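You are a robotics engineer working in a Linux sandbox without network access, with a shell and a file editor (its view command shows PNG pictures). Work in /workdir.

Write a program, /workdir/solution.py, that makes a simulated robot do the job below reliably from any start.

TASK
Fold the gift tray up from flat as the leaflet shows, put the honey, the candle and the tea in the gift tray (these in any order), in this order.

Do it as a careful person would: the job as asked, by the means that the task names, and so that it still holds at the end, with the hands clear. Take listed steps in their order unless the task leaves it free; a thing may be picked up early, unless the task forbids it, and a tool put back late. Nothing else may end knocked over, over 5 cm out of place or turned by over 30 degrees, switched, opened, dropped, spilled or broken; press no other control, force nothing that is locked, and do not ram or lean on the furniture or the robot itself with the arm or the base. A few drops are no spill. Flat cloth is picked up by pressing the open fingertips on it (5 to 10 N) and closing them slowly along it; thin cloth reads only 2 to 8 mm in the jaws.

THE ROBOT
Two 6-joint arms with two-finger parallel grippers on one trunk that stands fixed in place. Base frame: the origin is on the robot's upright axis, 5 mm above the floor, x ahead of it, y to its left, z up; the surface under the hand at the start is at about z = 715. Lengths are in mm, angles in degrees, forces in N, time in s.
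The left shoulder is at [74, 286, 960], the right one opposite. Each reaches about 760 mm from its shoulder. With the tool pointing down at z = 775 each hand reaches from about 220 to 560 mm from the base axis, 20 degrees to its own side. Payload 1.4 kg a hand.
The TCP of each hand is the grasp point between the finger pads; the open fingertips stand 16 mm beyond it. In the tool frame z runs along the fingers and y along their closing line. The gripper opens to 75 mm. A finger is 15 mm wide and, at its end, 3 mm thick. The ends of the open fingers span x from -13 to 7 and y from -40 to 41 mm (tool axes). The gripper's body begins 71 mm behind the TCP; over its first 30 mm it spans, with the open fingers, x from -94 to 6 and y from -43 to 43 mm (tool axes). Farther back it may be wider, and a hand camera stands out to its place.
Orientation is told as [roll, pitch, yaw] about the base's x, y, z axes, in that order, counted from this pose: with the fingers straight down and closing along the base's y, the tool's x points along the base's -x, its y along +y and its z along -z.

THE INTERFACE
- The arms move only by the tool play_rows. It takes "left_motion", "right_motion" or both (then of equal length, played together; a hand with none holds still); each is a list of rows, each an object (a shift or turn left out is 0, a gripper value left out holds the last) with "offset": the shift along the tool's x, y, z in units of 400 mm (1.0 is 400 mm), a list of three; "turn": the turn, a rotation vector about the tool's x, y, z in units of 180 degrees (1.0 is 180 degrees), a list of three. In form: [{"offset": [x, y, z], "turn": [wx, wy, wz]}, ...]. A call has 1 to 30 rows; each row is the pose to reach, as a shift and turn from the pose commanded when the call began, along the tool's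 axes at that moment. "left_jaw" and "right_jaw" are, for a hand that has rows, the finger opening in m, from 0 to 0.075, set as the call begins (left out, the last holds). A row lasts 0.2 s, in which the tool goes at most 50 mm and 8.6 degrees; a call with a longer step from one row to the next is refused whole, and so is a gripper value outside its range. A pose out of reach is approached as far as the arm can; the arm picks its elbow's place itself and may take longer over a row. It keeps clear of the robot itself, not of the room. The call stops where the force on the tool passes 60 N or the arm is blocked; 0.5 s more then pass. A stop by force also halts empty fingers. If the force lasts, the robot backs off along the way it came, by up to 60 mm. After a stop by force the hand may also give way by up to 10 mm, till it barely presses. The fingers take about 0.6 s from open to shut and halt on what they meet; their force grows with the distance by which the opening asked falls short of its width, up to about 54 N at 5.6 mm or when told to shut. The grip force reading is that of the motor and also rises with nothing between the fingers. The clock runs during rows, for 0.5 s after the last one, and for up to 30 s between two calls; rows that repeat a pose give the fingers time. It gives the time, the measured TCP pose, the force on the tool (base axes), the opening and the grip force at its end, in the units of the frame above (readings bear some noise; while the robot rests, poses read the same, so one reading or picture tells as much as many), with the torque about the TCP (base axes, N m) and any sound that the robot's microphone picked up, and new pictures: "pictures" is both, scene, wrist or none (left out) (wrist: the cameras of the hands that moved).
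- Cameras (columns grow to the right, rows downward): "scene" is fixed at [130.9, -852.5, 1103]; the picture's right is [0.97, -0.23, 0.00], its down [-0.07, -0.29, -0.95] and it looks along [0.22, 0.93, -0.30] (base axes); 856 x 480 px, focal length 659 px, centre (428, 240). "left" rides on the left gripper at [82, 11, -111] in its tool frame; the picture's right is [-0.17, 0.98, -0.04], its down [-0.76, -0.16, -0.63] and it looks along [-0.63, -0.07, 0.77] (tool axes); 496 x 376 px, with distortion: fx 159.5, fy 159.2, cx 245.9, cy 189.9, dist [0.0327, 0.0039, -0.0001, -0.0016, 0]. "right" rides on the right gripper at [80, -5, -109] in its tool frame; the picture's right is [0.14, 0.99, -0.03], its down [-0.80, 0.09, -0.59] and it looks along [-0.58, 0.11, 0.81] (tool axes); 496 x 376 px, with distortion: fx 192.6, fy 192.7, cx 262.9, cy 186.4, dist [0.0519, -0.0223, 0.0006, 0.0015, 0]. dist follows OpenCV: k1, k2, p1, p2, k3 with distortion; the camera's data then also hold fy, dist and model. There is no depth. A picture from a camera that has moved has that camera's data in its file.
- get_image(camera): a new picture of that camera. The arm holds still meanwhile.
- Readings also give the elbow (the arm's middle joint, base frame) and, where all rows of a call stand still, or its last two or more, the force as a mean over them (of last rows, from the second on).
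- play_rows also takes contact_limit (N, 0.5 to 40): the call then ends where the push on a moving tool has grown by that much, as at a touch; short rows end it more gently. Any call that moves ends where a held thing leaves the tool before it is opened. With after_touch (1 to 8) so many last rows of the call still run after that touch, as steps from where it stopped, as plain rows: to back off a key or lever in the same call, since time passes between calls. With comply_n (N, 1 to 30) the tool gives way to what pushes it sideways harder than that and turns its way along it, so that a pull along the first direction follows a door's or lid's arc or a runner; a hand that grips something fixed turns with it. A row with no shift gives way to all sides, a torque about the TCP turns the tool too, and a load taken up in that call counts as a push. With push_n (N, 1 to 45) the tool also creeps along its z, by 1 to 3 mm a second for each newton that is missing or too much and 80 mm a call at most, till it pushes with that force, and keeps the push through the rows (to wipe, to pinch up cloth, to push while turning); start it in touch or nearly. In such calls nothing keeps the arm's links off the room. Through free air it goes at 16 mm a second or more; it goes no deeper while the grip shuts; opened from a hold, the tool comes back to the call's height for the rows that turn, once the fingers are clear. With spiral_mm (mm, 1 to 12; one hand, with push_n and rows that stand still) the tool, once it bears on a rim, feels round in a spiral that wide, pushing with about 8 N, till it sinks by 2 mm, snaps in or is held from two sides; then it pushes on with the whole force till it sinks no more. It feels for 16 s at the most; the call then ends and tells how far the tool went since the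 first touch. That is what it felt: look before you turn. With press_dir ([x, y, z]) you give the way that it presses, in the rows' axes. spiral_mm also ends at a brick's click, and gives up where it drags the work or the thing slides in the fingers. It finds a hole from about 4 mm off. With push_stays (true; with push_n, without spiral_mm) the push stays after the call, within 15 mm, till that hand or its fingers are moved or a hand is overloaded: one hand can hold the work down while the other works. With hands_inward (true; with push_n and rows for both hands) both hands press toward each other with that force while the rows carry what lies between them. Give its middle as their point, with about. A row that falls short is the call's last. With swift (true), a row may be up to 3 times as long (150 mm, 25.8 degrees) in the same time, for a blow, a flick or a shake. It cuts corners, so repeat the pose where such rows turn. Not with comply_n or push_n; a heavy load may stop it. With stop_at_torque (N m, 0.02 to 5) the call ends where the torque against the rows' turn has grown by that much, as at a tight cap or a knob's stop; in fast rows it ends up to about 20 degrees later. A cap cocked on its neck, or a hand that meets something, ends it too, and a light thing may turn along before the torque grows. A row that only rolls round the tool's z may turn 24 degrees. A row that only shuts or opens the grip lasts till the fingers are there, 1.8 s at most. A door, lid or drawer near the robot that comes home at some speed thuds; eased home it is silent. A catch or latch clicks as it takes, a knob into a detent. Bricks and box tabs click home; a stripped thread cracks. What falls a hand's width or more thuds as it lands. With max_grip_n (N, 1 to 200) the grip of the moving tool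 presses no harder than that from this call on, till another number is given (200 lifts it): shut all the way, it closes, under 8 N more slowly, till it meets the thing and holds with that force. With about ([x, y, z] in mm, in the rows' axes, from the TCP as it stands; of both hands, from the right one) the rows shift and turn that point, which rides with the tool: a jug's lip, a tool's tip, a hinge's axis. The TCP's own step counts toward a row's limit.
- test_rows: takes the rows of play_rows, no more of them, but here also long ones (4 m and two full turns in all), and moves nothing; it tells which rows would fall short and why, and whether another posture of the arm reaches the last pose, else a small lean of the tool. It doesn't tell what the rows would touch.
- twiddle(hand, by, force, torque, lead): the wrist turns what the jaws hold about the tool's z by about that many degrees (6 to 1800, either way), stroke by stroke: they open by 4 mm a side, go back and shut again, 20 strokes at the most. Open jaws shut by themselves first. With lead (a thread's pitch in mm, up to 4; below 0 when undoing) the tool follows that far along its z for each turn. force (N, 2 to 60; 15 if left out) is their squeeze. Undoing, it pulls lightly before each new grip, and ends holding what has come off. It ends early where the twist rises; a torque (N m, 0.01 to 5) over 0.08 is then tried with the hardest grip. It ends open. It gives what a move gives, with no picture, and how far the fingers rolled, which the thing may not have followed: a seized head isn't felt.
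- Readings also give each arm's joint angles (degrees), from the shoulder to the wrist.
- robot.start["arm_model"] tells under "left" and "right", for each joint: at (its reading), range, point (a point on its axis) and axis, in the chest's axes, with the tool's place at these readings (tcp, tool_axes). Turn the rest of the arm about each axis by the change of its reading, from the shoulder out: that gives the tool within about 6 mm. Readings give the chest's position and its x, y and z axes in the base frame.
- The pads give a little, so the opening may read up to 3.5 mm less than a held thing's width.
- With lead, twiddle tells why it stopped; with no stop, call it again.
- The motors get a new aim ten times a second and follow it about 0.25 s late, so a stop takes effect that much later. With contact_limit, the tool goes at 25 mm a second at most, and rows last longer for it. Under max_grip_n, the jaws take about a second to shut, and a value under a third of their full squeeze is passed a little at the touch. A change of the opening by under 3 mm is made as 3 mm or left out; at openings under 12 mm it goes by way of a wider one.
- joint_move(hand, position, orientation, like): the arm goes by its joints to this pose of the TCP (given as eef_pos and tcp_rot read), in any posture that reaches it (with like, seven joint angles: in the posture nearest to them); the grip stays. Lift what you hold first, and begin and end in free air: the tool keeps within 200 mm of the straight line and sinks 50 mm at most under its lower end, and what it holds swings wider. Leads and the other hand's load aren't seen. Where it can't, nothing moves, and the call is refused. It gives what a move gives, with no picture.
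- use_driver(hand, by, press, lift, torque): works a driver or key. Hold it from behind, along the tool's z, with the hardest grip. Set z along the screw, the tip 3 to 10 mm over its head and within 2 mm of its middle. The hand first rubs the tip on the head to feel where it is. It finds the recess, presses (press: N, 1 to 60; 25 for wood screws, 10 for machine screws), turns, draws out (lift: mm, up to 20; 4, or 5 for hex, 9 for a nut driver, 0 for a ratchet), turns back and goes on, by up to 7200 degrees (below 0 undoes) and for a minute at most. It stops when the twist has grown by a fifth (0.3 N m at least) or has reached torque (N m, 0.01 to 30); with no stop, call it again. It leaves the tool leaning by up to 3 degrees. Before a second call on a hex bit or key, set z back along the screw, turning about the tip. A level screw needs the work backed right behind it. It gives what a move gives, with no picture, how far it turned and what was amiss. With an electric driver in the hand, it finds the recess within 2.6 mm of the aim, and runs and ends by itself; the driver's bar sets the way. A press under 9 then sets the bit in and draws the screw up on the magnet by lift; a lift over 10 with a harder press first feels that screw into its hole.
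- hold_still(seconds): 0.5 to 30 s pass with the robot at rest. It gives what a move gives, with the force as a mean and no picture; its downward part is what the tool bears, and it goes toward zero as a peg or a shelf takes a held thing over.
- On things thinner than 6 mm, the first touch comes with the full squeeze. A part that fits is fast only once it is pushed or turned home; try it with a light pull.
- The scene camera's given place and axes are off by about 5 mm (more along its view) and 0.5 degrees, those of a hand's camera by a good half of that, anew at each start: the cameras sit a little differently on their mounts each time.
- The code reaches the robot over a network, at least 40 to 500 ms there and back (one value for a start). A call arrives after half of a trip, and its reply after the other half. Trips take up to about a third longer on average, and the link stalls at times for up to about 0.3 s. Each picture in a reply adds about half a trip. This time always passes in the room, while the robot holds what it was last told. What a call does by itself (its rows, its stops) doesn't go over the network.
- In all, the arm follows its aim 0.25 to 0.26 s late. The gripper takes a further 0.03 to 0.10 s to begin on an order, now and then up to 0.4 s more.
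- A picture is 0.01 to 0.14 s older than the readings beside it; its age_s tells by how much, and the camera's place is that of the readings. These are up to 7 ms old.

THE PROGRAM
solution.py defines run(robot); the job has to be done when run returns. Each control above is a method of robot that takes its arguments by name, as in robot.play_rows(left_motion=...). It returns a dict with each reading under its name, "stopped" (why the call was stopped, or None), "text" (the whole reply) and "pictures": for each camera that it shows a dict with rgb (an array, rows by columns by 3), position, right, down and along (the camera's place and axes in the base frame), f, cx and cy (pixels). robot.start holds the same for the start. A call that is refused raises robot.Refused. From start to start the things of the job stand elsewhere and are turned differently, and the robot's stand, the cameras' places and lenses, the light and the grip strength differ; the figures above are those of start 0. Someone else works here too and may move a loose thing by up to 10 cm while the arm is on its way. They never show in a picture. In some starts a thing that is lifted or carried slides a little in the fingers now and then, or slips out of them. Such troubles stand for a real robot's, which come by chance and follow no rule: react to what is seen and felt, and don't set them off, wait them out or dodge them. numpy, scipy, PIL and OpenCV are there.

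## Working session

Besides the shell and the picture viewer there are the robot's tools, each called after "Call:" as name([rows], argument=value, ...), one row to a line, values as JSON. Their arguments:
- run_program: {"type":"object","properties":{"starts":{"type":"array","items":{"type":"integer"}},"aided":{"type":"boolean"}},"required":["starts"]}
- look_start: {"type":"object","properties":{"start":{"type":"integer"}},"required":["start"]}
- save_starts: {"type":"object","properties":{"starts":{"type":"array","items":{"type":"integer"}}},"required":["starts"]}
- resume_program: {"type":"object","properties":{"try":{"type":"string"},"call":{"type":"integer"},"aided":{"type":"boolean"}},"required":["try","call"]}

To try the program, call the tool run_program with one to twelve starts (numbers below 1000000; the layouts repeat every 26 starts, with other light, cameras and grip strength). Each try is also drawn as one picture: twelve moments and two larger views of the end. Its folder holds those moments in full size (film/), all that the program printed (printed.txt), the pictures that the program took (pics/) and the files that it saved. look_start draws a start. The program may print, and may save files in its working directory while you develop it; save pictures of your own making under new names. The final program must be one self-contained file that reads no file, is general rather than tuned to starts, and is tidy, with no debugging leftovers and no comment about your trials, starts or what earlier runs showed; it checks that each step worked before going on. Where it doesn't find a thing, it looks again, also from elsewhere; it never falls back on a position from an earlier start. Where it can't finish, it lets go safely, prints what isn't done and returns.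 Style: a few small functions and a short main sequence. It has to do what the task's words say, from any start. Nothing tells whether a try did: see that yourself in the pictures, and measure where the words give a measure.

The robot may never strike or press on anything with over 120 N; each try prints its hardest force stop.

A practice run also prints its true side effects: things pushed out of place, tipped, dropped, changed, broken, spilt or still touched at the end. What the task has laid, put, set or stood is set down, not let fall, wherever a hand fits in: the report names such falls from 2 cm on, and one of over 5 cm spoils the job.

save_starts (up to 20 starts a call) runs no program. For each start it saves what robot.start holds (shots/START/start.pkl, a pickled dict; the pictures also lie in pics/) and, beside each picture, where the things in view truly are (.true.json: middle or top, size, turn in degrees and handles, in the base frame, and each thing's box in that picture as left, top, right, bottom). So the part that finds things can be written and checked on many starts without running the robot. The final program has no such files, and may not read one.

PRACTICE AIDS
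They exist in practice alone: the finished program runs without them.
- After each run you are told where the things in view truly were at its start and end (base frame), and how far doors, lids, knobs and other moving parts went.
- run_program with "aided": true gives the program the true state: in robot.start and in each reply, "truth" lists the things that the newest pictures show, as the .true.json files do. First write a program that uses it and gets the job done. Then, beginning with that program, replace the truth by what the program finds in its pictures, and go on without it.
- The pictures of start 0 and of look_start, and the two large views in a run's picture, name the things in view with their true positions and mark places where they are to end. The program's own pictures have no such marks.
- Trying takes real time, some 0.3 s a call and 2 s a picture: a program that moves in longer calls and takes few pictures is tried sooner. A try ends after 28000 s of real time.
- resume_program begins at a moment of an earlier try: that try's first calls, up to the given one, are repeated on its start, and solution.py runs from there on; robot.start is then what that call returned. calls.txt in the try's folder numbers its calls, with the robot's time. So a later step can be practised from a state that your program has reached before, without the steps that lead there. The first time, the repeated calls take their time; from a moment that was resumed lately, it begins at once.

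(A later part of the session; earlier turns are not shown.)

```bash
cd /workdir && ls && wc -l src/*.py && cat src/6_strokes.py
```

```text
b4.py
b5.py
c1.py
c10.py
c11.py
c2.py
c3.py
c4.py
c5.py
c6.py
c7.py
c8.py
c9.out
c9.py
c9.sh
cal.pkl
d1.py
d2.py
d3.py
d4.py
d5.py
d6.py
d7.py
dev
e1.py
e10.py
e11.py
e2.py
e3.py
e4.py
e5.py
e6.py
e7.py
e8.py
e9.py
ed.py
env.py
env2.py
exp.py
f1.py
g1.py
g10.py
g11.py
g12.py
g13.py
g14.py
g15.py
g16.py
g17.py
g2.py
g2all.sh
g3.py
g4.py
g5.py
g6.py
g7.py
g8.py
g9.py
le.sh
lf.sh
lg.sh
log.txt
lq.sh
ls.sh
lw.sh
lws.sh
m1.png
m2.png
map1.txt
map2.txt
mk.sh
montage.py
old
p1.py
p2.py
p3.py
p4.py
pics
runs
shots
solution.py
src
src_bak_2200
start0
starts.pkl
tr.py
tst.sh
   85 src/1_geometry.py
  242 src/2_arm.py
  143 src/3_model.py
  266 src/4_vision.py
  151 src/5_bench.py
  145 src/5_look.py
  333 src/6_strokes.py
  164 src/7_fold.py
  150 src/8_pack.py
   20 src/9_main.py
   76 src/debug.py
   34 src/state.py
 1809 total
# ---------------------------------------------------------------- strokes

def astride(H, x, y, z, roll, width, heading, tilt):
    """The hand closing across the crease H, its inner fingertip at (x, y, z), rolled inwards about the crease."""
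    return H @ pose((x, y, z), (0, roll, 0)) @ hand((-width / 2, 0, abs(tilt) / 10), heading, (0, tilt))


def land(T, width, force, height=90, aside=(0, 0, 0)):
    """Come down on T, from a little aside, and bear on it."""
    above = pose(aside) @ T
    return [Key(raised(above, height), width), Key(raised(above, 40), width, rest=0, speed=80),
            Key(raised(above, 9), width, rest=0, speed=80), Key(raised(T, 7), width, exact=True),
            Key(raised(T, -2), width, speed=25), Key(raised(T, -2), width, -4 * UP),
            Key(raised(T, -2), width, -force * UP, rest=2)]


def hold_stroke(spot, tray):
    """Bear on the base at one end and brace it against the hand that works at the other."""
    keys = land(tray.T @ spot, 0, 32)
    return keys + [Key(keys[-1].T, 0, keys[-1].push[:3] - 3 * np.sign(spot[1, 3]) * tray.T[:3, 1])]


def drag_stroke(route, spot, heading, tilt, tray):
    """Bear on the base and drag the tray along the route; this shifts it but cannot turn it."""
    grip, way = hand((0, spot, 3), heading, (tilt, 0)), (route[-1] - tray.T)[:3, 3]
    slide = [Key(T @ grip, 0, 1.8 * way / norm(way) - 7 * UP, rest=0) for T in route]
    return land(tray.T @ grip, 0, 6) + slide + [Key(slide[-1].T, rest=3), Key(raised(slide[-1].T, 90), speed=100)]


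def wall_stroke(name, spot, heading, tilt, roll, tray):
    """Pin the base with one finger, press the wall's edge with the other and roll the wall up with the hand.

    A flat wall needs a firm grip; the base is then pinned close to the crease, which catches the finger if it slides.
    """
    H, angle, length = tray.hinge(name), tray.angles[name], 53.5
    out, up, flat = length * cos(angle), length * sin(angle), angle < 10
    inset, force = 2.5 if flat else min(50, 72 - out), 32
    shut = dict(jaw=max(13, inset * cos(roll) + 3 - inset * sin(roll) * np.tan(np.radians(75 - roll))),
                grip=34 if flat else 12)

    def at(a, width, z=-0.5):
        return astride(H, inset, spot, z, a, width, heading, tilt)

    def pinned(a, width, share=1, **how):
        """share moves the load from the outer finger (-1) to the inner one (1)."""
        moment = force * width * cos(a) / 2 - np.interp(width, (20, 70), (250, 60))
        return Key(at(a, width), width, np.r_[-force * UP, H[:3, 1] * share * moment], speed=18, **how)

    def span(a):
        rise = np.clip((up + inset * sin(a)) / length, 0, 0.75)
        return min(out + inset, length * np.sqrt(1 - rise ** 2) + inset * cos(a))

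    if flat:
        keys = land(at(-3, 63, 1.5), 63, force, 80) + [pinned(-3, 54, -0.2)]
    else:
        keys = land(at(-3, 75, 1.5), 75, force, 80, H[:3, 0] * min(0, 62 - out - inset))
    keys += [pinned(-3, span(0), 0.7, rest=3, **shut), pinned(1, span(0), rest=3 * flat, **shut)]
    keys += [pinned(a, span(a), rest=8 * (a == roll), **shut) for a in range(8, roll + 1, 8)]
    keys += [Key(at(a, 75), 75, -10 * UP, rest=a == 0) for a in (roll, roll / 2, 0)]
    return keys + [Key(keys[-1].T, 75), Key(raised(keys[-1].T, 80), 75, speed=100)]


def crease_stroke(name, spot, heading, tilt, roll, tray):
    """Press a wall far over with one finger, till the other meets the base, so that it springs back to upright."""
    H, span = tray.hinge(name), 13.5 / sin(roll)

    def key(angle, radius, lean=roll, width=span, force=0, height=0, **how):
        x, _, z = apply(pose(turn=(0, angle, 0)), (-radius, 0, -1.5)) + apply(pose(turn=(0, lean, 0)), (width, 0, 0))
        push = 3.5 * bool(force) * H[:3, 0] - force * UP
        return Key(astride(H, x, spot, z + height, lean, width, heading, tilt), width, push, **how)

    come = [key(40, 50, 0, 65, height=58), key(40, 50, 0, 65), key(80, 35, 12)]
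    press = [key(105, 36, force=1), key(118, 39, force=4), key(130, 40, force=8), key(142, 40, force=15),
             key(155, 40, force=32, rest=20, speed=18), key(150, 40, force=8), key(120, 38)]
    return come + press + come[::-1]


def grip_stroke(name, route, spot, heading, tilt, tray):
    """Take a standing wall by its faces and move the tray along the route with it."""
    def at(T, angle, radius=37):
        wall = T @ PANELS[name].hinge @ pose(turn=(0, angle, 0))
        return wall @ pose((-radius, spot, 0), (0, -90, 0)) @ hand((0, 0, 0), heading, (0, tilt))

    angle, shut = min(90, tray.angles[name] + 5), dict(jaw=0, grip=18)
    first, last = at(tray.T, angle), at(route[-1], angle)
    keys = [Key(at(tray.T, angle, 100), 45), Key(first, 45, exact=True), Key(first, 3, rest=3, **shut)]
    keys += [Key(at(T, angle), 3, rest=0, **shut) for T in route] + [Key(last, 3, **shut)]
    return keys + [Key(last, 50), Key(raised(last, -8), 30), Key(raised(last, 32), 30), Key(raised(last, 32), rest=2)]


def ear_stroke(name, heading, swivel, lean, tray):
    """Sweep an ear far round its crease with the shut fingers, so that it springs back to square."""
    H, angle, up = tray.hinge(name), tray.angles[name], np.sign(PANELS[name].corners[0, 1])
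    low = fingers(0)[fingers(0)[:, 2] > -30]

    def at(a, off=0):
        s = (a + 25) / 181
        T = tray.T @ hand((0, 0, 0), heading + up * swivel * s, lean + 12 * s * (H[:3, 2] @ tray.T[:3, :2]))
        E = H @ pose(turn=(0, a, 0))
        bulge = (low[:, :3] @ T[:3, :3].T @ E[:3, 2] + low[:, 3]).max()
        T[:3, 3] = apply(E, (-48, up * np.interp(a, (0, 65, 90, 150), (12, 26, 24, 14)), -1.5 - off - bulge))
        return T

    keys = [Key(raised(at(angle, 10), 70)), Key(at(angle, 10))]
    keys += [Key(at(a), rest=10 * (a == 156)) for a in np.linspace(angle, 156, 9)]
    return keys + [Key(at(115), rest=0), Key(at(78)), Key(raised(at(78), 65))]


def nudge_stroke(outer, spot, heading, tilt, roll, tray):
    """Slide the shut fingers along the table against the far edge of a flat end flap and curl it up by friction."""
    H, flat = tray.hinge(outer), tray.bent(dict.fromkeys(family(outer), 0))

    def at(a, off=0, z=0):
        E = flat.bent(dict(zip(family(outer), a * np.array([0.2, 0.4, 0.4])))).frame(family(outer)[-1])
        edge = apply(inv(H) @ E, (-52.2 - off, 0, 0))
        return astride(H, edge[0], spot, edge[2] + z, min(roll, 24 - a / 2.5), 5, heading, tilt)

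    def push(a):
        """Hard and flat at first, so that the edge does not slip off the finger."""
        return (H @ pose(turn=(0, a * min(1, a / 36), 0)))[:3, :3] @ (max(8, 14 - a / 6), 0, 0.8 + a / 30)

    keys = [Key(at(0, 7, 90)), Key(at(0, 7, 45), rest=0), Key(at(0, 7, 6), exact=True),
            Key(at(0, 7, -2), push=-3 * UP, speed=25), Key(at(0, 0, -2), push=H[:3, :3] @ (13, 0, -3), rest=2)]
    keys += [Key(at(a), push=push(a), rest=7 * (a == 84), speed=25 if a < 30 else 40) for a in range(12, 85, 12)]
    return keys + [Key(at(84, 25)), Key(at(0, 30, 110), rest=3)]


def hoist_stroke(outer, heading, tilt, roll, tray):
    """Take the upright far half of an end flap by its faces and draw the near half up with it."""
    H, start = tray.hinge(outer), np.clip(tray.curl(outer) - 90, -25, roll)
    spot = apply(inv(H) @ tray.frame(family(outer)[-1]), (-26, 0, 0))

    def key(share, width, back=0, force=0, **how):
        angle, lean = np.array([tray.angles[outer], start]) * (1 - share) + np.array([95, roll]) * share
        x, _, z = spot if share == 0 else (30 * sin(lean) - 55 * cos(angle), 0, 30 * cos(lean) + 55 * sin(angle))
        T = astride(H, x, 0, z, lean, 0, heading, tilt) @ pose((0, 0, -back))
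        return Key(T, width, H[:3, :3] @ (force * sin(angle), 0, force * cos(angle)), **how)

    keys = [key(0, 45, 60), key(0, 45, exact=True), key(0, 3, rest=3, jaw=0, grip=18)]
    keys += [key(share, 3, 0, 3, rest=8 * (share == 1), jaw=0, grip=18) for share in (0.2, 0.4, 0.6, 0.8, 1)]
    return keys + [key(0.55, 3, jaw=0, grip=18), key(0.55, 45), key(0.55, 45, 45)]


def prop_stroke(name, spot, heading, tilt, tray):
    """Pin the base with one finger and with the other draw a wall that has come to lean outwards back to upright."""
    def at(width, force=0, height=0, **how):
        T = astride(tray.hinge(name), 18, spot, 1.5 + height, 9, width, heading, tilt)
        return Key(T, width, -force * UP, **how)

    keys = land(at(62).T, 62, 10, 80) + [at(width, 10, -2) for width in (52, 42, 34)]
    return keys + [at(25, 10, -2, jaw=22, grip=4, rest=3), at(36, 10, -2), at(36), at(50, height=10), at(50, height=80)]


def end_stroke(outer, heading, tilt, lean, roll, tray):
    """Scoop a lifted end flap up and over the ears, tuck it down inside and wring it till its tabs snap in.

    Rolling the shut jaws inwards draws the inner wall down; near the top they do it best, as the ears rub least.
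    """
    def key(x, z, roll, width=0, inward=0, down=0, **how):
        T = astride(H, x, 0, z, roll, width, heading, tilt)
        return Key(T, width, inward * H[:3, 0] - down * UP, exact=z == 4, **how)

    def wring(rows, grip, spare):
        shut = [key(*row, jaw=0, grip=grip, rest=2, spare=spare) for row in rows + [rows[-1][:4]]]
        return shut + [key(15, rows[-1][1] + 1, 6, 28, spare=spare)]

    H = tray.hinge(outer)
    if tray.curl(outer) < 68 and tray.angles[outer] < 20:
        scoop = [(-122, 85, -12), (-122, 45, -12), (-122, 4, -12), (-102, 5, -20), (-82, 26, -lean),
                 (-60, 12, -lean, 0, 2.5, 0.5), (-52, 28, -lean, 0, 2.2, 1.2), (-36, 46, -28, 15, 0.9, 1.2)]
        over = [(-24, 63, -28, 45), (-10, 75, -28, 45), (8, 78, -28, 45), (24, 70, -24, 45), (33, 56, -20, 45)]
        tuck = [(37, 40, -12, 46), (36, 20, 0, 42), (25, 12, 0, 28), (27, 10, 16, 39)]
        low = [(23, 11, 16, 34), (18, 12, 8, 25), (10, 13, 0, 12), (9, 12, 8, 15, 0, 5), (9, 12, 14, 20, 0, 9),
               (9, 12, 18, 23, 0, 10)]
        keys = [key(*row) for row in scoop + over + tuck] + wring(low, 28, False)
    else:  # it is curled up already: the outer finger raises it, and the inner one presses its stiff top crease down
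        scoop = [(-100, 85, -12), (-100, 45, -12), (-100, 4, -12), (-72, 6, -lean), (-50, 6, -lean), (-42, 20, -45),
                 (-31, 34, -50)]
        over = [(-10, 59, -50, 65), (13, 74, -50, 65), (28, 66, -50, 48, 4)]
        press = [(20, 51, -50, 25, 10, 6), (21, 49, -50, 25, 12, 20), (21, 49, -50, 25, 12, 38),
                 (21, 49, -50, 25, 10, 38), (21, 52, -50, 35, 3), (24, 38, -25, 29, 2)]
        keys = [key(*row) for row in scoop + over + press]
    high = [(9, 32, a, 10 + a / 3, 0, 1.25 * a) for a in np.linspace(0, roll, 5)]
    keys += [key(19, 31, 0, 27, spare=True)] + wring(high, 200, True)
    return keys + [key(41, 20, 0, 75), key(41, 90, 0, 75)]


def seat_stroke(outer, heading, tilt, tray):
    """Press on the top of a shut end, so that its tabs go right home."""
    T = tray.hinge(outer) @ hand((6, 0, 56), heading, (0, tilt))
    return land(T, 0, 27, 60) + [Key(raised(T, -2), push=-27 * UP, rest=8), Key(T), Key(raised(T, 60))]


# ---------------------------------------------------------------- plans: lists of (clearance, arm, stroke)

TILTS = (0, 10, -10, 20, -20)
SPOTS = (0, 35, -35, 70, -70)


def plan_wall(bench, name, tray):
    variants = product(bench.arms, SPOTS, (90, -90), TILTS[:1 if tray.angles[name] < 5 else 5], (40, 32))
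    options = [(abs(spot) / 600 + abs(tilt) / 50 - roll / 30, arm,
                partial(wall_stroke, name, spot, heading, tilt, roll)) for arm, spot, heading, tilt, roll in variants]
    return [bench.choose(options, tray, family(name))]


def with_holder(bench, arm, options, tray, skip, swing=()):
    """Have the other arm hold the base down at its own end, clear of the working arm and of the balls in swing."""
    holder = bench.other(arm)
    places = product(((0, 0), (0, -12), (20, -24), (-25, 0)), ((62, 0), (62, 12), (55, 24)), range(-90, 61, 30))
    spots = [hand((x, y * holder.side, 3 + np.hypot(back, lean) / 7), heading * holder.side, (back, lean * holder.side))
             for (x, back), (y, lean), heading in places]
    holds = [(2 * norm(T[:2, 2]) + abs(apply(T, (-22, 0, -55))[0]) / 80 - 0.6 * holder.bears_on(tray.T @ T),
              holder, partial(hold_stroke, T)) for T in spots]
    spot = min(spots, key=lambda T: apply(T, (-45, 0, -180)) @ (0.3, -holder.side, 0))  # the one most out of the way
    for _ in range(2):
        job = bench.choose(options, tray, skip, holder.balls(tray.T @ spot, 0))
        swept = [arm.balls(key.T, key.width) for key in job[2](tray)]
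        hold = bench.choose(holds, tray, (), np.vstack([*swept, *swing]))
        spot = hold[2].args[0]
        if job[0] > 0.7:
            break
    return [hold, job]


def plan_crease(bench, name, tray):
    def plan(arm):
        own = arm.side * PANELS[name].hinge[1, 1]
        options = [(spot / 300 + abs(tilt) / 50 - roll / 60, arm,
                    partial(crease_stroke, name, own * spot, heading, tilt, roll))
                   for spot, heading, tilt, roll in product((45, 65, 85), (90, -90), TILTS, (22, 16))]
        return with_holder(bench, arm, options, tray, family(name), swing)

    edge = np.linspace((-53.5, -100, 0), (-53.5, 100, 0), 21)
    swing = [(*p, -8) for a in range(95, 156, 12) for p in apply(tray.bent({name: a}).frame(name), edge)]
    return max(map(plan, bench.arms), key=ease)


def plan_ear(bench, name, tray):
    end, wall, _ = name.split()
    arm, sense = bench.arms[end == "right"], np.sign(PANELS[name].corners[0, 1])
    leans = [(0, 0)] + [(size, way) for size in (12, 24) for way in range(0, 360, 45)]
    options = []
    for heading, swivel, (size, way) in product(arm.side * np.arange(0, 136, 15), (0, 45), leans):
        angles = np.array([0, 30, 156, 156])
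        askew = heading + sense * (swivel * angles / 156 - angles) - (0 if wall == "front" else 180)
        leading = np.maximum(0, cos(askew) - 0.15).sum()  # the fingers' sloping side should trail
        options.append((size / 100 + swivel / 600 + leading / 4, arm,
                        partial(ear_stroke, name, heading, swivel, size * np.array([cos(way), sin(way)]))))
    return with_holder(bench, arm, options, tray, [name])


def plan_nudge(bench, outer, tray):
    arm = bench.arms["right" in outer]
    options = [(abs(spot) / 200 + abs(tilt) / 25 - roll / 20, arm,
                partial(nudge_stroke, outer, spot, heading, tilt, roll))
               for spot, heading, tilt, roll in product((0, 10, -10), (90, -90), TILTS, (8, 0))]
    return with_holder(bench, arm, options, tray, family(outer))


def plan_hoist(bench, outer, tray):
    arm = bench.arms["right" in outer]
    options = [(abs(tilt) / 50 - roll / 60, arm, partial(hoist_stroke, outer, heading, tilt, roll))
               for heading, tilt, roll in product((90, -90), TILTS, (20, 10, 0))]
    return with_holder(bench, arm, options, tray, family(outer))


def plan_prop(bench, name, tray):
    options = [(abs(tilt) / 50 + abs(spot) / 300, arm, partial(prop_stroke, name, spot, heading, tilt))
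               for arm, spot, heading, tilt in product(bench.arms, SPOTS[:3], (90, -90), TILTS)]
    return [bench.choose(options, tray, [name])]


def plan_end(bench, outer, tray):
    arm = bench.arms["right" in outer]
    options = [(abs(tilt) / 50 - (lean + roll) / 40, arm, partial(end_stroke, outer, heading, tilt, lean, roll))
               for heading, tilt, lean, roll in product((90, -90), TILTS, (42, 35, 28), (30, 22))]
    return with_holder(bench, arm, options, tray, [name for name in PANELS if arm.name in name])


def plan_seat(bench, outer, tray):
    options = [(abs(tilt) / 50 + abs(turn) / 100, arm, partial(seat_stroke, outer, heading + turn, tilt))
               for arm, heading, turn, tilt in product(bench.arms, (0, 180), (0, 25, -25), TILTS[:3])]
    return [bench.choose(options, tray, PANELS)]


def plan_move(bench, route, tray):
    """Move the tray by a standing wall, or else by dragging it."""
    if tray.standing():
        options = [(abs(spot) / 600 + abs(tilt) / 70, arm, partial(grip_stroke, wall, route, spot, heading, tilt))
                   for wall, arm, spot, heading, tilt in product(tray.standing(), bench.arms, SPOTS, (90, -90), TILTS)]
        return [bench.choose(options, tray, PANELS)]
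    options = [(abs(spot) / 200 + abs(tilt) / 60, arm, partial(drag_stroke, route, spot, heading, tilt))
               for arm, spot, heading, tilt in product(bench.arms, (0, 40, -40), range(-90, 91, 30), (0, -15, -30))]
    return [bench.choose(options, tray)]


def ease(plan):
    return min(clearance for clearance, _, _ in plan)


def awkwardness(T):
    """How far a pose of the tray is from the one that both arms reach best."""
    return norm(((T[0, 3] - 385) / 40, T[1, 3] / 150, bearing(T[:3, 0]) / 14))


def routes(bench):
    """Ways to unlike poses on which the tray touches nothing and stays on the table, the handiest first."""
    tray = bench.tray
    rim, body = (apply(inv(tray.T), tray.rim(names)) for names in (PANELS, WALLS))

    def room(T):
        balls = np.c_[apply(T, rim * (1, 1, 0.4)), np.zeros(len(rim))]
        on_table = (apply(T, body) @ bench.brink[:3]).min() + bench.brink[3]
        return np.array([thing.gap(balls) for thing in bench.things.values()] + [on_table + 18])

    moves = sorted(product((-15, 0, 15), (-20, 0, 20), (-6, 0, 6) if tray.standing() else (0,)), key=np.count_nonzero)
    found, seen = [((0, 0, 0), [tray.T], np.minimum(room(tray.T) - 2, 18))], {(0, 0, 0)}
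    for (x, y, a), route, needed in found:
        for cell in [(x + dx, y + dy, a + da) for dx, dy, da in moves]:
            if cell not in seen and abs(cell[0]) <= 135 and abs(cell[1]) <= 180 and abs(cell[2]) <= 54:
                seen.add(cell)
                T = pose((*cell[:2], 0)) @ tray.T @ pose(turn=(0, 0, cell[2]))
                gaps = room(T)
                if (gaps >= needed).all():
                    found.append((cell, route + [T], np.maximum(needed, np.minimum(gaps - 4, 12))))
    given = []
    for cell, route, _ in sorted(found, key=lambda f: awkwardness(f[1][-1]) + norm(f[0][:2]) / 150):
        if all((np.abs(np.subtract(cell, other)) > (20, 25, 7)).any() for other in given):
            given.append(cell)
            yield route
```

```bash
cd /workdir && cat src/2_arm.py src/7_fold.py
```

```text
# ---------------------------------------------------------------- the arms

JOINTS = [0, 1, 3, 4, 5, 6]
STIFFNESS = np.radians([80e3, 80e3, 80e3, 10e3, 10e3, 10e3])  # of the motors, N mm a degree
FLEX = np.array([0.12, 0.11, 0.09, 0.1, 0.37, 0.45]) / 1000  # beyond the motors, degrees a N mm
MOST_GIVE = 170
TIP = pose((1, 0, 16))
# Balls that fill a finger (x, z, radius) and the palm, wrist and camera (x, y, z, radius), from the fingertips.
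FINGER = np.array([(4, -2, 2), (3, -14, 2.5), (3, -28, 3.3), (0, -42, 6), (-3, -56, 9), (-6, -70, 12), (-5, -2, 2),
                   (-15, -14, 2.5), (-26, -28, 3.3), (-36, -42, 5), (-50, -56, 6), (-70, -68, 7), (-88, -74, 7)])
PALM = np.array([(x, y, -92, 12) for x in (-85, -58, -32, -5) for y in (-31, 0, 31)]
                + [(-45, 0, z, 31) for z in (-130, -158, -186)] + [(50, 0, -118, 10), (95, 0, -132, 22)])


def forward(side, q):
    """The TCP's pose, the joints' axes and a point on each of them."""
    links = [((60, 300 * side, 960), (0, 0, -side)), ((20.1, 0, 0), (0, 1, 0)), ((0, 0, 264), (0, 1, 0)),
             ((-60, 0, 245), (0, 1, 0)), ((0, 0, 74.4), (-side, 0, 0)), ((0, 0, 0), (0, 0, -side))]
    T, axes, points = np.eye(4), [], []
    for (offset, axis), angle in zip(links, q - np.array([0, 0, 0, 0, 90, 0])):
        T = T @ pose(offset, np.multiply(axis, angle))
        axes.append(T[:3, :3] @ axis)
        points.append(T[:3, 3])
    return T @ pose((44, 0, 166)), np.array(axes), np.array(points)


def inverse(side, T):
    """The joint angles for a pose of the TCP; out of reach, the elbow comes out straight."""
    wrist = apply(T, (-44, 0, -166)) - (60, 300 * side, 960)
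    R = pose(turn=(0, 0, -bearing(wrist))) @ T
    pitch = bearing((R[2, 2], R[0, 2])) % 360
    r, z = norm(wrist[:2]) - 20.1 - 74.4 * sin(pitch), wrist[2] - 74.4 * cos(pitch)
    upper, fore = 264, np.hypot(60, 245)
    bend = np.degrees(np.arccos(np.clip((r * r + z * z - upper ** 2 - fore ** 2) / (2 * upper * fore), -1, 1)))
    shoulder = bearing((z, r)) - bearing((upper + fore * cos(bend), fore * sin(bend)))
    elbow = bend + bearing((245, 60))
    return np.array([-side * bearing(wrist), shoulder, elbow, pitch - shoulder - elbow,
                     90 + side * bearing((norm(R[1, :2]), R[1, 2])), -side * bearing((R[1, 1], R[1, 0]))])


def fingers(width):
    x, z, r = FINGER.T
    return np.vstack([np.c_[x, side * (width / 2 + r), z, r] for side in (1, -1)])


class Key:
    """A pose on a stroke, with the opening there and the push (force, moment) that the fingertips exert.

    jaw is the opening asked for, if less than width. With rest=0 the move flows on into the next key.
    load is the item in the jaws, placed from the fingertips. A spare key is left out once the stroke has clicked.
    """

    def __init__(self, T, width=0, push=(0, 0, 0), jaw=None, grip=200, rest=1, speed=60, exact=False, load=None,
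                 spare=False):
        self.T, self.width, self.push, self.load = T, width, np.r_[push, 0.0, 0.0, 0.0][:6], load
        self.jaw, self.grip = width if jaw is None else jaw, grip
        self.rest, self.speed, self.exact, self.spare = rest, speed, exact, spare


class Arm:
    """One soft arm: takes true fingertip poses and allows for its joints' errors, sag and friction."""

    def __init__(self, robot, name, pair):
        self.robot, self.name, self.pair = robot, name, pair
        self.side = 1 if name == "left" else -1
        self.foot = pose((60, 300 * self.side, 920))
        self.limits = np.array(robot.start["arm_model"][name]["range"])[JOINTS]
        self.limits[2, 0] = 25
        self.error = np.zeros(18)  # of the joints' zeros, the foot's pose and the camera's pose
        self.clicks, self.adrift = 0, True
        self.note(robot.start)
        self.take_up()
        self.mount = inv(self.reading @ TIP) @ camera_pose(robot.start["pictures"][name])

    def note(self, reply):
        turn = Rotation.from_euler("xyz", reply[self.name + "_tcp_rot"], degrees=True).as_rotvec()
        self.reading = pose(reply[self.name + "_eef_pos"], np.degrees(turn)) @ hand((0, 0, 0), 0)
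        self.q = inverse(self.side, self.reading)
        self.width, self.squeeze = reply[self.name + "_gripper_width"], reply[self.name + "_gripper_force"]
        self.reply = reply

    def take_up(self):
        """Take the pose that is read for the one commanded."""
        self.sent, self.goal, self.motor = self.reading, self.q, self.q
        self.sense, self.trim, self.push = np.zeros(6), np.zeros(6), np.zeros(6)

    def anchor(self):
        """Command the pose that is read, so that later rows start from a known pose."""
        reply = self.robot.joint_move(hand=self.name, position=self.reply[self.name + "_eef_pos"],
                                      orientation=self.reply[self.name + "_tcp_rot"],
                                      like=self.reply[self.name + "_joint angles"])
        self.take_up()
        self.note(reply)
        self.adrift = False

    def let_go(self, height):
        """Stop pushing, open unless shut and rise straight to this height, from wherever a stop has left the hand."""
        width = max(self.width + 16, 64) * (self.width > 1)
        for rise in (0, 1):
            self.anchor()
            with suppress(Setback):
                T = self.target()
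                self.follow([Key(raised(T, rise * max(0, height - T[2, 3])), width)])
        self.anchor()

    def torque(self, q, push, point=TIP):
        """The joints' torques for a push, cut down where the arm would give so far that it counts as blocked."""
        T, axes, points = forward(self.side, q)
        levers = np.cross(axes, (T @ point)[:3, 3] - points)
        torque = levers @ push[:3] + axes @ push[3:]
        return torque * MOST_GIVE / max(MOST_GIVE, norm(np.radians(torque / STIFFNESS) @ levers))

    def sag(self, q):
        return FLEX * self.torque(q, np.array([0, 0, -15, 0, 0, 0]), pose((-35, 0, -130)))

    def stance(self, error):
        return self.foot @ twist(error[6:12]) @ inv(self.foot)

    def tip(self, q, error=None):
        """Where the fingertips truly are when the joints read q."""
        error = self.error if error is None else error
        return self.stance(error) @ forward(self.side, q + error[:6] + self.sag(q))[0] @ TIP

    def eye(self, q, error):
        return self.tip(q, error) @ self.mount @ twist(error[12:])

    def posture(self, T):
        """The true joint angles with the fingertips at T."""
        return inverse(self.side, inv(self.stance(self.error)) @ T @ inv(TIP))

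    def joints(self, T):
        q = self.posture(T) - self.error[:6]
        return q - self.sag(q)

    def strained(self, key):
        """Where the fingertips would go if nothing bore the key's push."""
        q = self.joints(key.T)
        return self.tip(q + self.torque(q, key.push) * (FLEX + 1 / STIFFNESS))

    def margin(self, T):
        q = self.posture(T) - self.error[:6]
        return min((q - self.limits[:, 0]).min(), (self.limits[:, 1] - q).min())

    def target(self):
        return self.tip(self.goal)

    def here(self):
        return self.tip(self.q - FLEX * self.torque(self.q, self.push))

    def bears_on(self, T):
        return self.push.any() and steps(self.target(), T, 15, 8) == 1

    def balls(self, T, width, load=None):
        """Balls that fill the fingers, palm, wrist, camera, wrist motor and forearm, in that order, and the load."""
        _, axes, points = forward(self.side, self.posture(T))
        body = np.vstack([fingers(width), PALM])
        body[:, :3] = apply(T, body[:, :3])
        motor = [(*(points[4] + self.side * axes[4] * s), r) for s, r in ((40, 31), (72, 36))]
        forearm = [(*p, 38) for p in np.linspace(points[3], points[2], 6)]
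        return np.vstack([body, motor, forearm] + [(*p, 0) for p in (apply(T, load.corners()) if load else [])])

    def command(self, q, push):
        """The TCP pose to ask for, so that the joints come to rest at q under this push."""
        torque = self.torque(q, push)
        motor = q + FLEX * torque
        self.sense = np.clip(self.sense + (motor - self.motor) / 0.1, -1, 1)
        self.goal, self.push, self.motor = q, push, motor
        points = forward(self.side, q)[2]
        friction = np.array([0.4, norm((points[4] - points[1])[:2]) / 300, 0.8, 0.7, 0.62, 0.62])
        aim = motor + self.sense * friction + self.trim + torque / STIFFNESS
        aim += np.array([0, -0.5, 1, -0.5, 0, 0]) * max(0, self.limits[2, 0] + 1 - aim[2])  # short of reach, not aside
        return forward(self.side, np.clip(aim, *(self.limits + (1, -1)).T))[0]

    def play(self, track, key=None):
        """Go through a list of (joint angles, push), one row or more for each, with the jaws set as for key."""
        poses = [self.sent]
        for q, push in track:
            A, B = poses[-1], self.command(q, push)
            n = steps(A, B, 48, 8.3)
            poses += [blend(A, B, (i + 1) / n) for i in range(n)]
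        for i in range(1, len(poses), 30):
            shifts = inv(self.sent) @ np.array(poses[i:i + 30])
            call = {self.name + "_motion": [{"offset": (T[:3, 3] / 400).tolist(), "turn": (rotvec(T) / 180).tolist()}
                                            for T in shifts]}
            if key:
                call.update({self.name + "_jaw": float(np.clip(key.jaw, 0, 75)) / 1000, "max_grip_n": key.grip})
            self.note(self.robot.play_rows(**call))
            self.sent = poses[i:i + 30][-1]
            self.clicks += self.reply["text"].count("click")
            if self.reply["stopped"] or "out of reach" in self.reply["text"]:
                return self.halted(track, key)

    def halted(self, track, key):
        """A stop has halted both arms on this track; go on only if it was card that slid off a pad."""
        for arm in self.pair:
            arm.note(self.reply)
            arm.take_up()
            arm.adrift = True
        if "held thing" not in self.reply["text"] or not key or key.load:
            raise Setback(self.reply["stopped"] or "the %s arm fell short of a pose" % self.name)
        self.play(track[1 + np.argmin([norm(q - self.q) for q, _ in track]):], key)

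    def follow(self, keys):
        """Move through the keys in straight lines."""
        track, T, push, clicks = [], self.target(), self.push, self.clicks
        for key in keys:
            if key.spare and self.clicks > clicks and self.squeeze < 8:
                continue
            presses = key.push[2] < -20 <= push[2] or key.jaw < key.width and not key.load
            if presses and (self.here() - self.target())[2, 3] > 14:
                self.adrift = True
                raise Setback("the %s hand is held up above the place where it is to press" % self.name)
            n = steps(T, key.T, key.speed / 5, min(key.speed / 12, 7))
            for i in range(1, n + key.rest + 1):
                share = min(1, i / min(3, n + key.rest))
                track.append((self.joints(blend(T, key.T, min(1, i / n))), push + share * (key.push - push)))
            T, push = key.T, key.push
            if key.rest:
                self.play(track, key)
                track = []
            if key.exact:
                self.settle()

    def close_on(self, key):
        """Close step by step till the fingers hold, and give that setting: in one go they would crush a carton."""
        for jaw in np.arange(self.width - 4, 20, -3.2):
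            self.play([(self.goal, self.push)] * 2, Key(key.T, jaw, grip=key.grip))
            if self.squeeze > 0.65 * key.grip or self.width > jaw + 4:
                return jaw
        raise Setback("there is nothing between the fingers")

    def settle(self):
        """Work off what friction has left between the goal and the reading."""
        for _ in range(3):
            if distance(self.here(), self.target()) > 1.2:
                miss = self.motor - self.q
                short = miss * self.sense > 0
                self.trim = np.clip(self.trim + np.where(short, miss, 0), -1, 1)
                self.sense = np.where(~short & (np.abs(miss) > 0.1), 0.8 * np.sign(miss), self.sense)
                self.play([(self.goal, self.push)] * 2)


# ---------------------------------------------------------------- folding

def make(bench, arm, stroke):
    """Go to a stroke's start, look at the tray from there and make the stroke."""
    planned = bench.tray.T
    bench.release(arm)
    bench.travel(arm, stroke(bench.tray)[0])
    track(bench, arm)
    if steps(planned, bench.tray.T, 22, 7) > 1:
        raise Setback("the tray has moved")
    keys = stroke(bench.tray)
    bench.failed.append((arm, stroke))
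    arm.follow(keys)
    bench.failed.pop()
    for _ in range(3):
        if arm.width > 1 and not keys[-1].width:  # the card clings to a pad: set it down again
            arm.follow(keys[-5:])


def perform(bench, plan, worked=None):
    """Carry out a plan, the other hand holding the tray or at rest, and look at the result."""
    if ease(plan) < 0:
        raise Setback("there is no room for the hands")
    _, arm, stroke = plan[-1]
    other, bench.unseen, before = bench.other(arm), (arm, worked), bench.tray.curl(worked)
    if len(plan) == 1:
        bench.park(other)
    elif not other.bears_on(plan[0][2](bench.tray)[-1].T):
        bench.park(arm)
        make(bench, other, plan[0][2])
    make(bench, arm, stroke)
    (track if stroke.func in (nudge_stroke, prop_stroke, seat_stroke) else inspect)(bench, arm, worked)
    bench.unseen = None
    if worked and bench.tray.curl(worked) < before + 4:
        bench.failed.append((arm, stroke))


def take_stock(bench):
    """Free the hands after a stop, and see what a stroke that broke off has done."""
    bench.recover()
    if bench.unseen:
        (arm, worked), bench.unseen = bench.unseen, None
        bench.park(arm)
        bench.park(bench.other(arm))
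        inspect(bench, arm, worked)


def centre(bench):
    """Move the tray to where both arms reach it best."""
    for route in islice(routes(bench), 4):
        if awkwardness(route[-1]) < awkwardness(bench.tray.T) - 0.6:
            plan = plan_move(bench, route, bench.tray)
            if ease(plan) > 0.2:
                return perform(bench, plan)


def plan_room(bench, planner, now):
    """A move of the tray after which a plan comes out with more ease than now, or None."""
    best, choice = max(0, now + 0.15), None
    for route in islice(routes(bench), 80 if now < 0 else 25):
        score = ease(planner(bench.tray.moved(route[-1])))
        if score > best:
            move = plan_move(bench, route, bench.tray)
            if ease(move) > 0:
                best, choice = score, move
        if best > 0.55:
            break
    return choice


def work(bench, planner, name):
    """Work on a panel, moving the tray first if the hands lack room."""
    planner = partial(planner, bench, name)
    plan = planner(bench.tray)
    move = plan_room(bench, planner, ease(plan)) if ease(plan) < TIGHT else None
    if move:
        perform(bench, move)
        plan = planner(bench.tray)
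    perform(bench, plan, name)


def repeat(bench, step, done, tries, what):
    """Do step until done() tells that it has worked."""
    for _ in range(tries):
        try:
            take_stock(bench)
            if done():
                return
            step()
        except (Setback, bench.robot.Refused) as trouble:
            print("Trying again to %s: %s" % (what, trouble))
    if not done():
        raise GivenUp(what)


def attempt(bench, step, *args):
    """Try a step that helps, but that the job can do without."""
    for _ in range(2):
        with suppress(Setback, bench.robot.Refused):
            take_stock(bench)
            return step(bench, *args)


def fold(bench, planner, name, wanted, least, tries):
    """Work on a panel till it stays at the angle wanted; with each try a little less will do, down to least."""
    demands = iter(np.linspace(wanted, least, tries + 1))
    repeat(bench, partial(work, bench, planner, name), lambda: bench.tray.angles[name] >= next(demands), tries,
           "fold the " + name)


def open_ends(bench):
    """An end is shut once its two tabs have clicked and it stays upright."""
    for outer, tabs in bench.tabs.items():
        if bench.tray.angles[outer] < 72:
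            bench.tabs[outer] = 0
        elif tabs >= 2:
            bench.tray = bench.tray.bent({name: 90 for name in PANELS if name.startswith(outer.split()[0])})
    return [outer for outer, tabs in bench.tabs.items() if tabs < 2]


def close_end(bench, turns):
    """Lift an end flap and roll it over. The ends take turns, since a shut end holds the walls up for the other."""
    def lifted():
        return bench.tray.rim(family(outer))[:, 2].max() > bench.tray.T[2, 3] + 17

    outer = next(outer for outer in turns if outer in open_ends(bench))
    for wall in WALLS if len(open_ends(bench)) == 2 else ():  # the ears of a leaning wall stand in the flap's way
        plan = plan_prop(bench, wall, bench.tray)
        if ease(plan) > 0:
            perform(bench, plan)
    if not lifted():
        work(bench, plan_nudge, outer)
    if bench.tray.angles[outer] < 15 and bench.tray.curl(outer) > 68:
        work(bench, plan_hoist, outer)
    if lifted():
        clicks = sum(arm.clicks for arm in bench.arms)
        try:
            work(bench, plan_end, outer)
            bench.tabs[outer] += 0.7  # staying upright after three strokes counts as much as the two clicks
        finally:
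            bench.tabs[outer] += sum(arm.clicks for arm in bench.arms) - clicks


def seat_end(bench, outer):
    perform(bench, plan_seat(bench, outer, bench.tray))


def fold_tray(bench):
    """As the leaflet shows: the long walls up, their ears in, each end flap up, over and down into its slots."""
    for wall in sorted(WALLS, key=lambda wall: -ease(plan_wall(bench, wall, bench.tray))):
        fold(bench, plan_wall, wall, 56, 52, 12)
        attempt(bench, centre)
    for wall in WALLS:
        fold(bench, plan_crease, wall, 87, 78, 5)
    for ear in (name for name in PANELS if "ear" in name):
        fold(bench, plan_ear, ear, 70, 60, 5)
    turns = cycle(list(bench.tabs))
    repeat(bench, partial(close_end, bench, turns), lambda: not open_ends(bench), 14, "close both ends")
    bench.tray = bench.tray.bent(dict.fromkeys(PANELS, 90))
    attempt(bench, centre)
    for outer in bench.tabs:
        attempt(bench, seat_end, outer)
```

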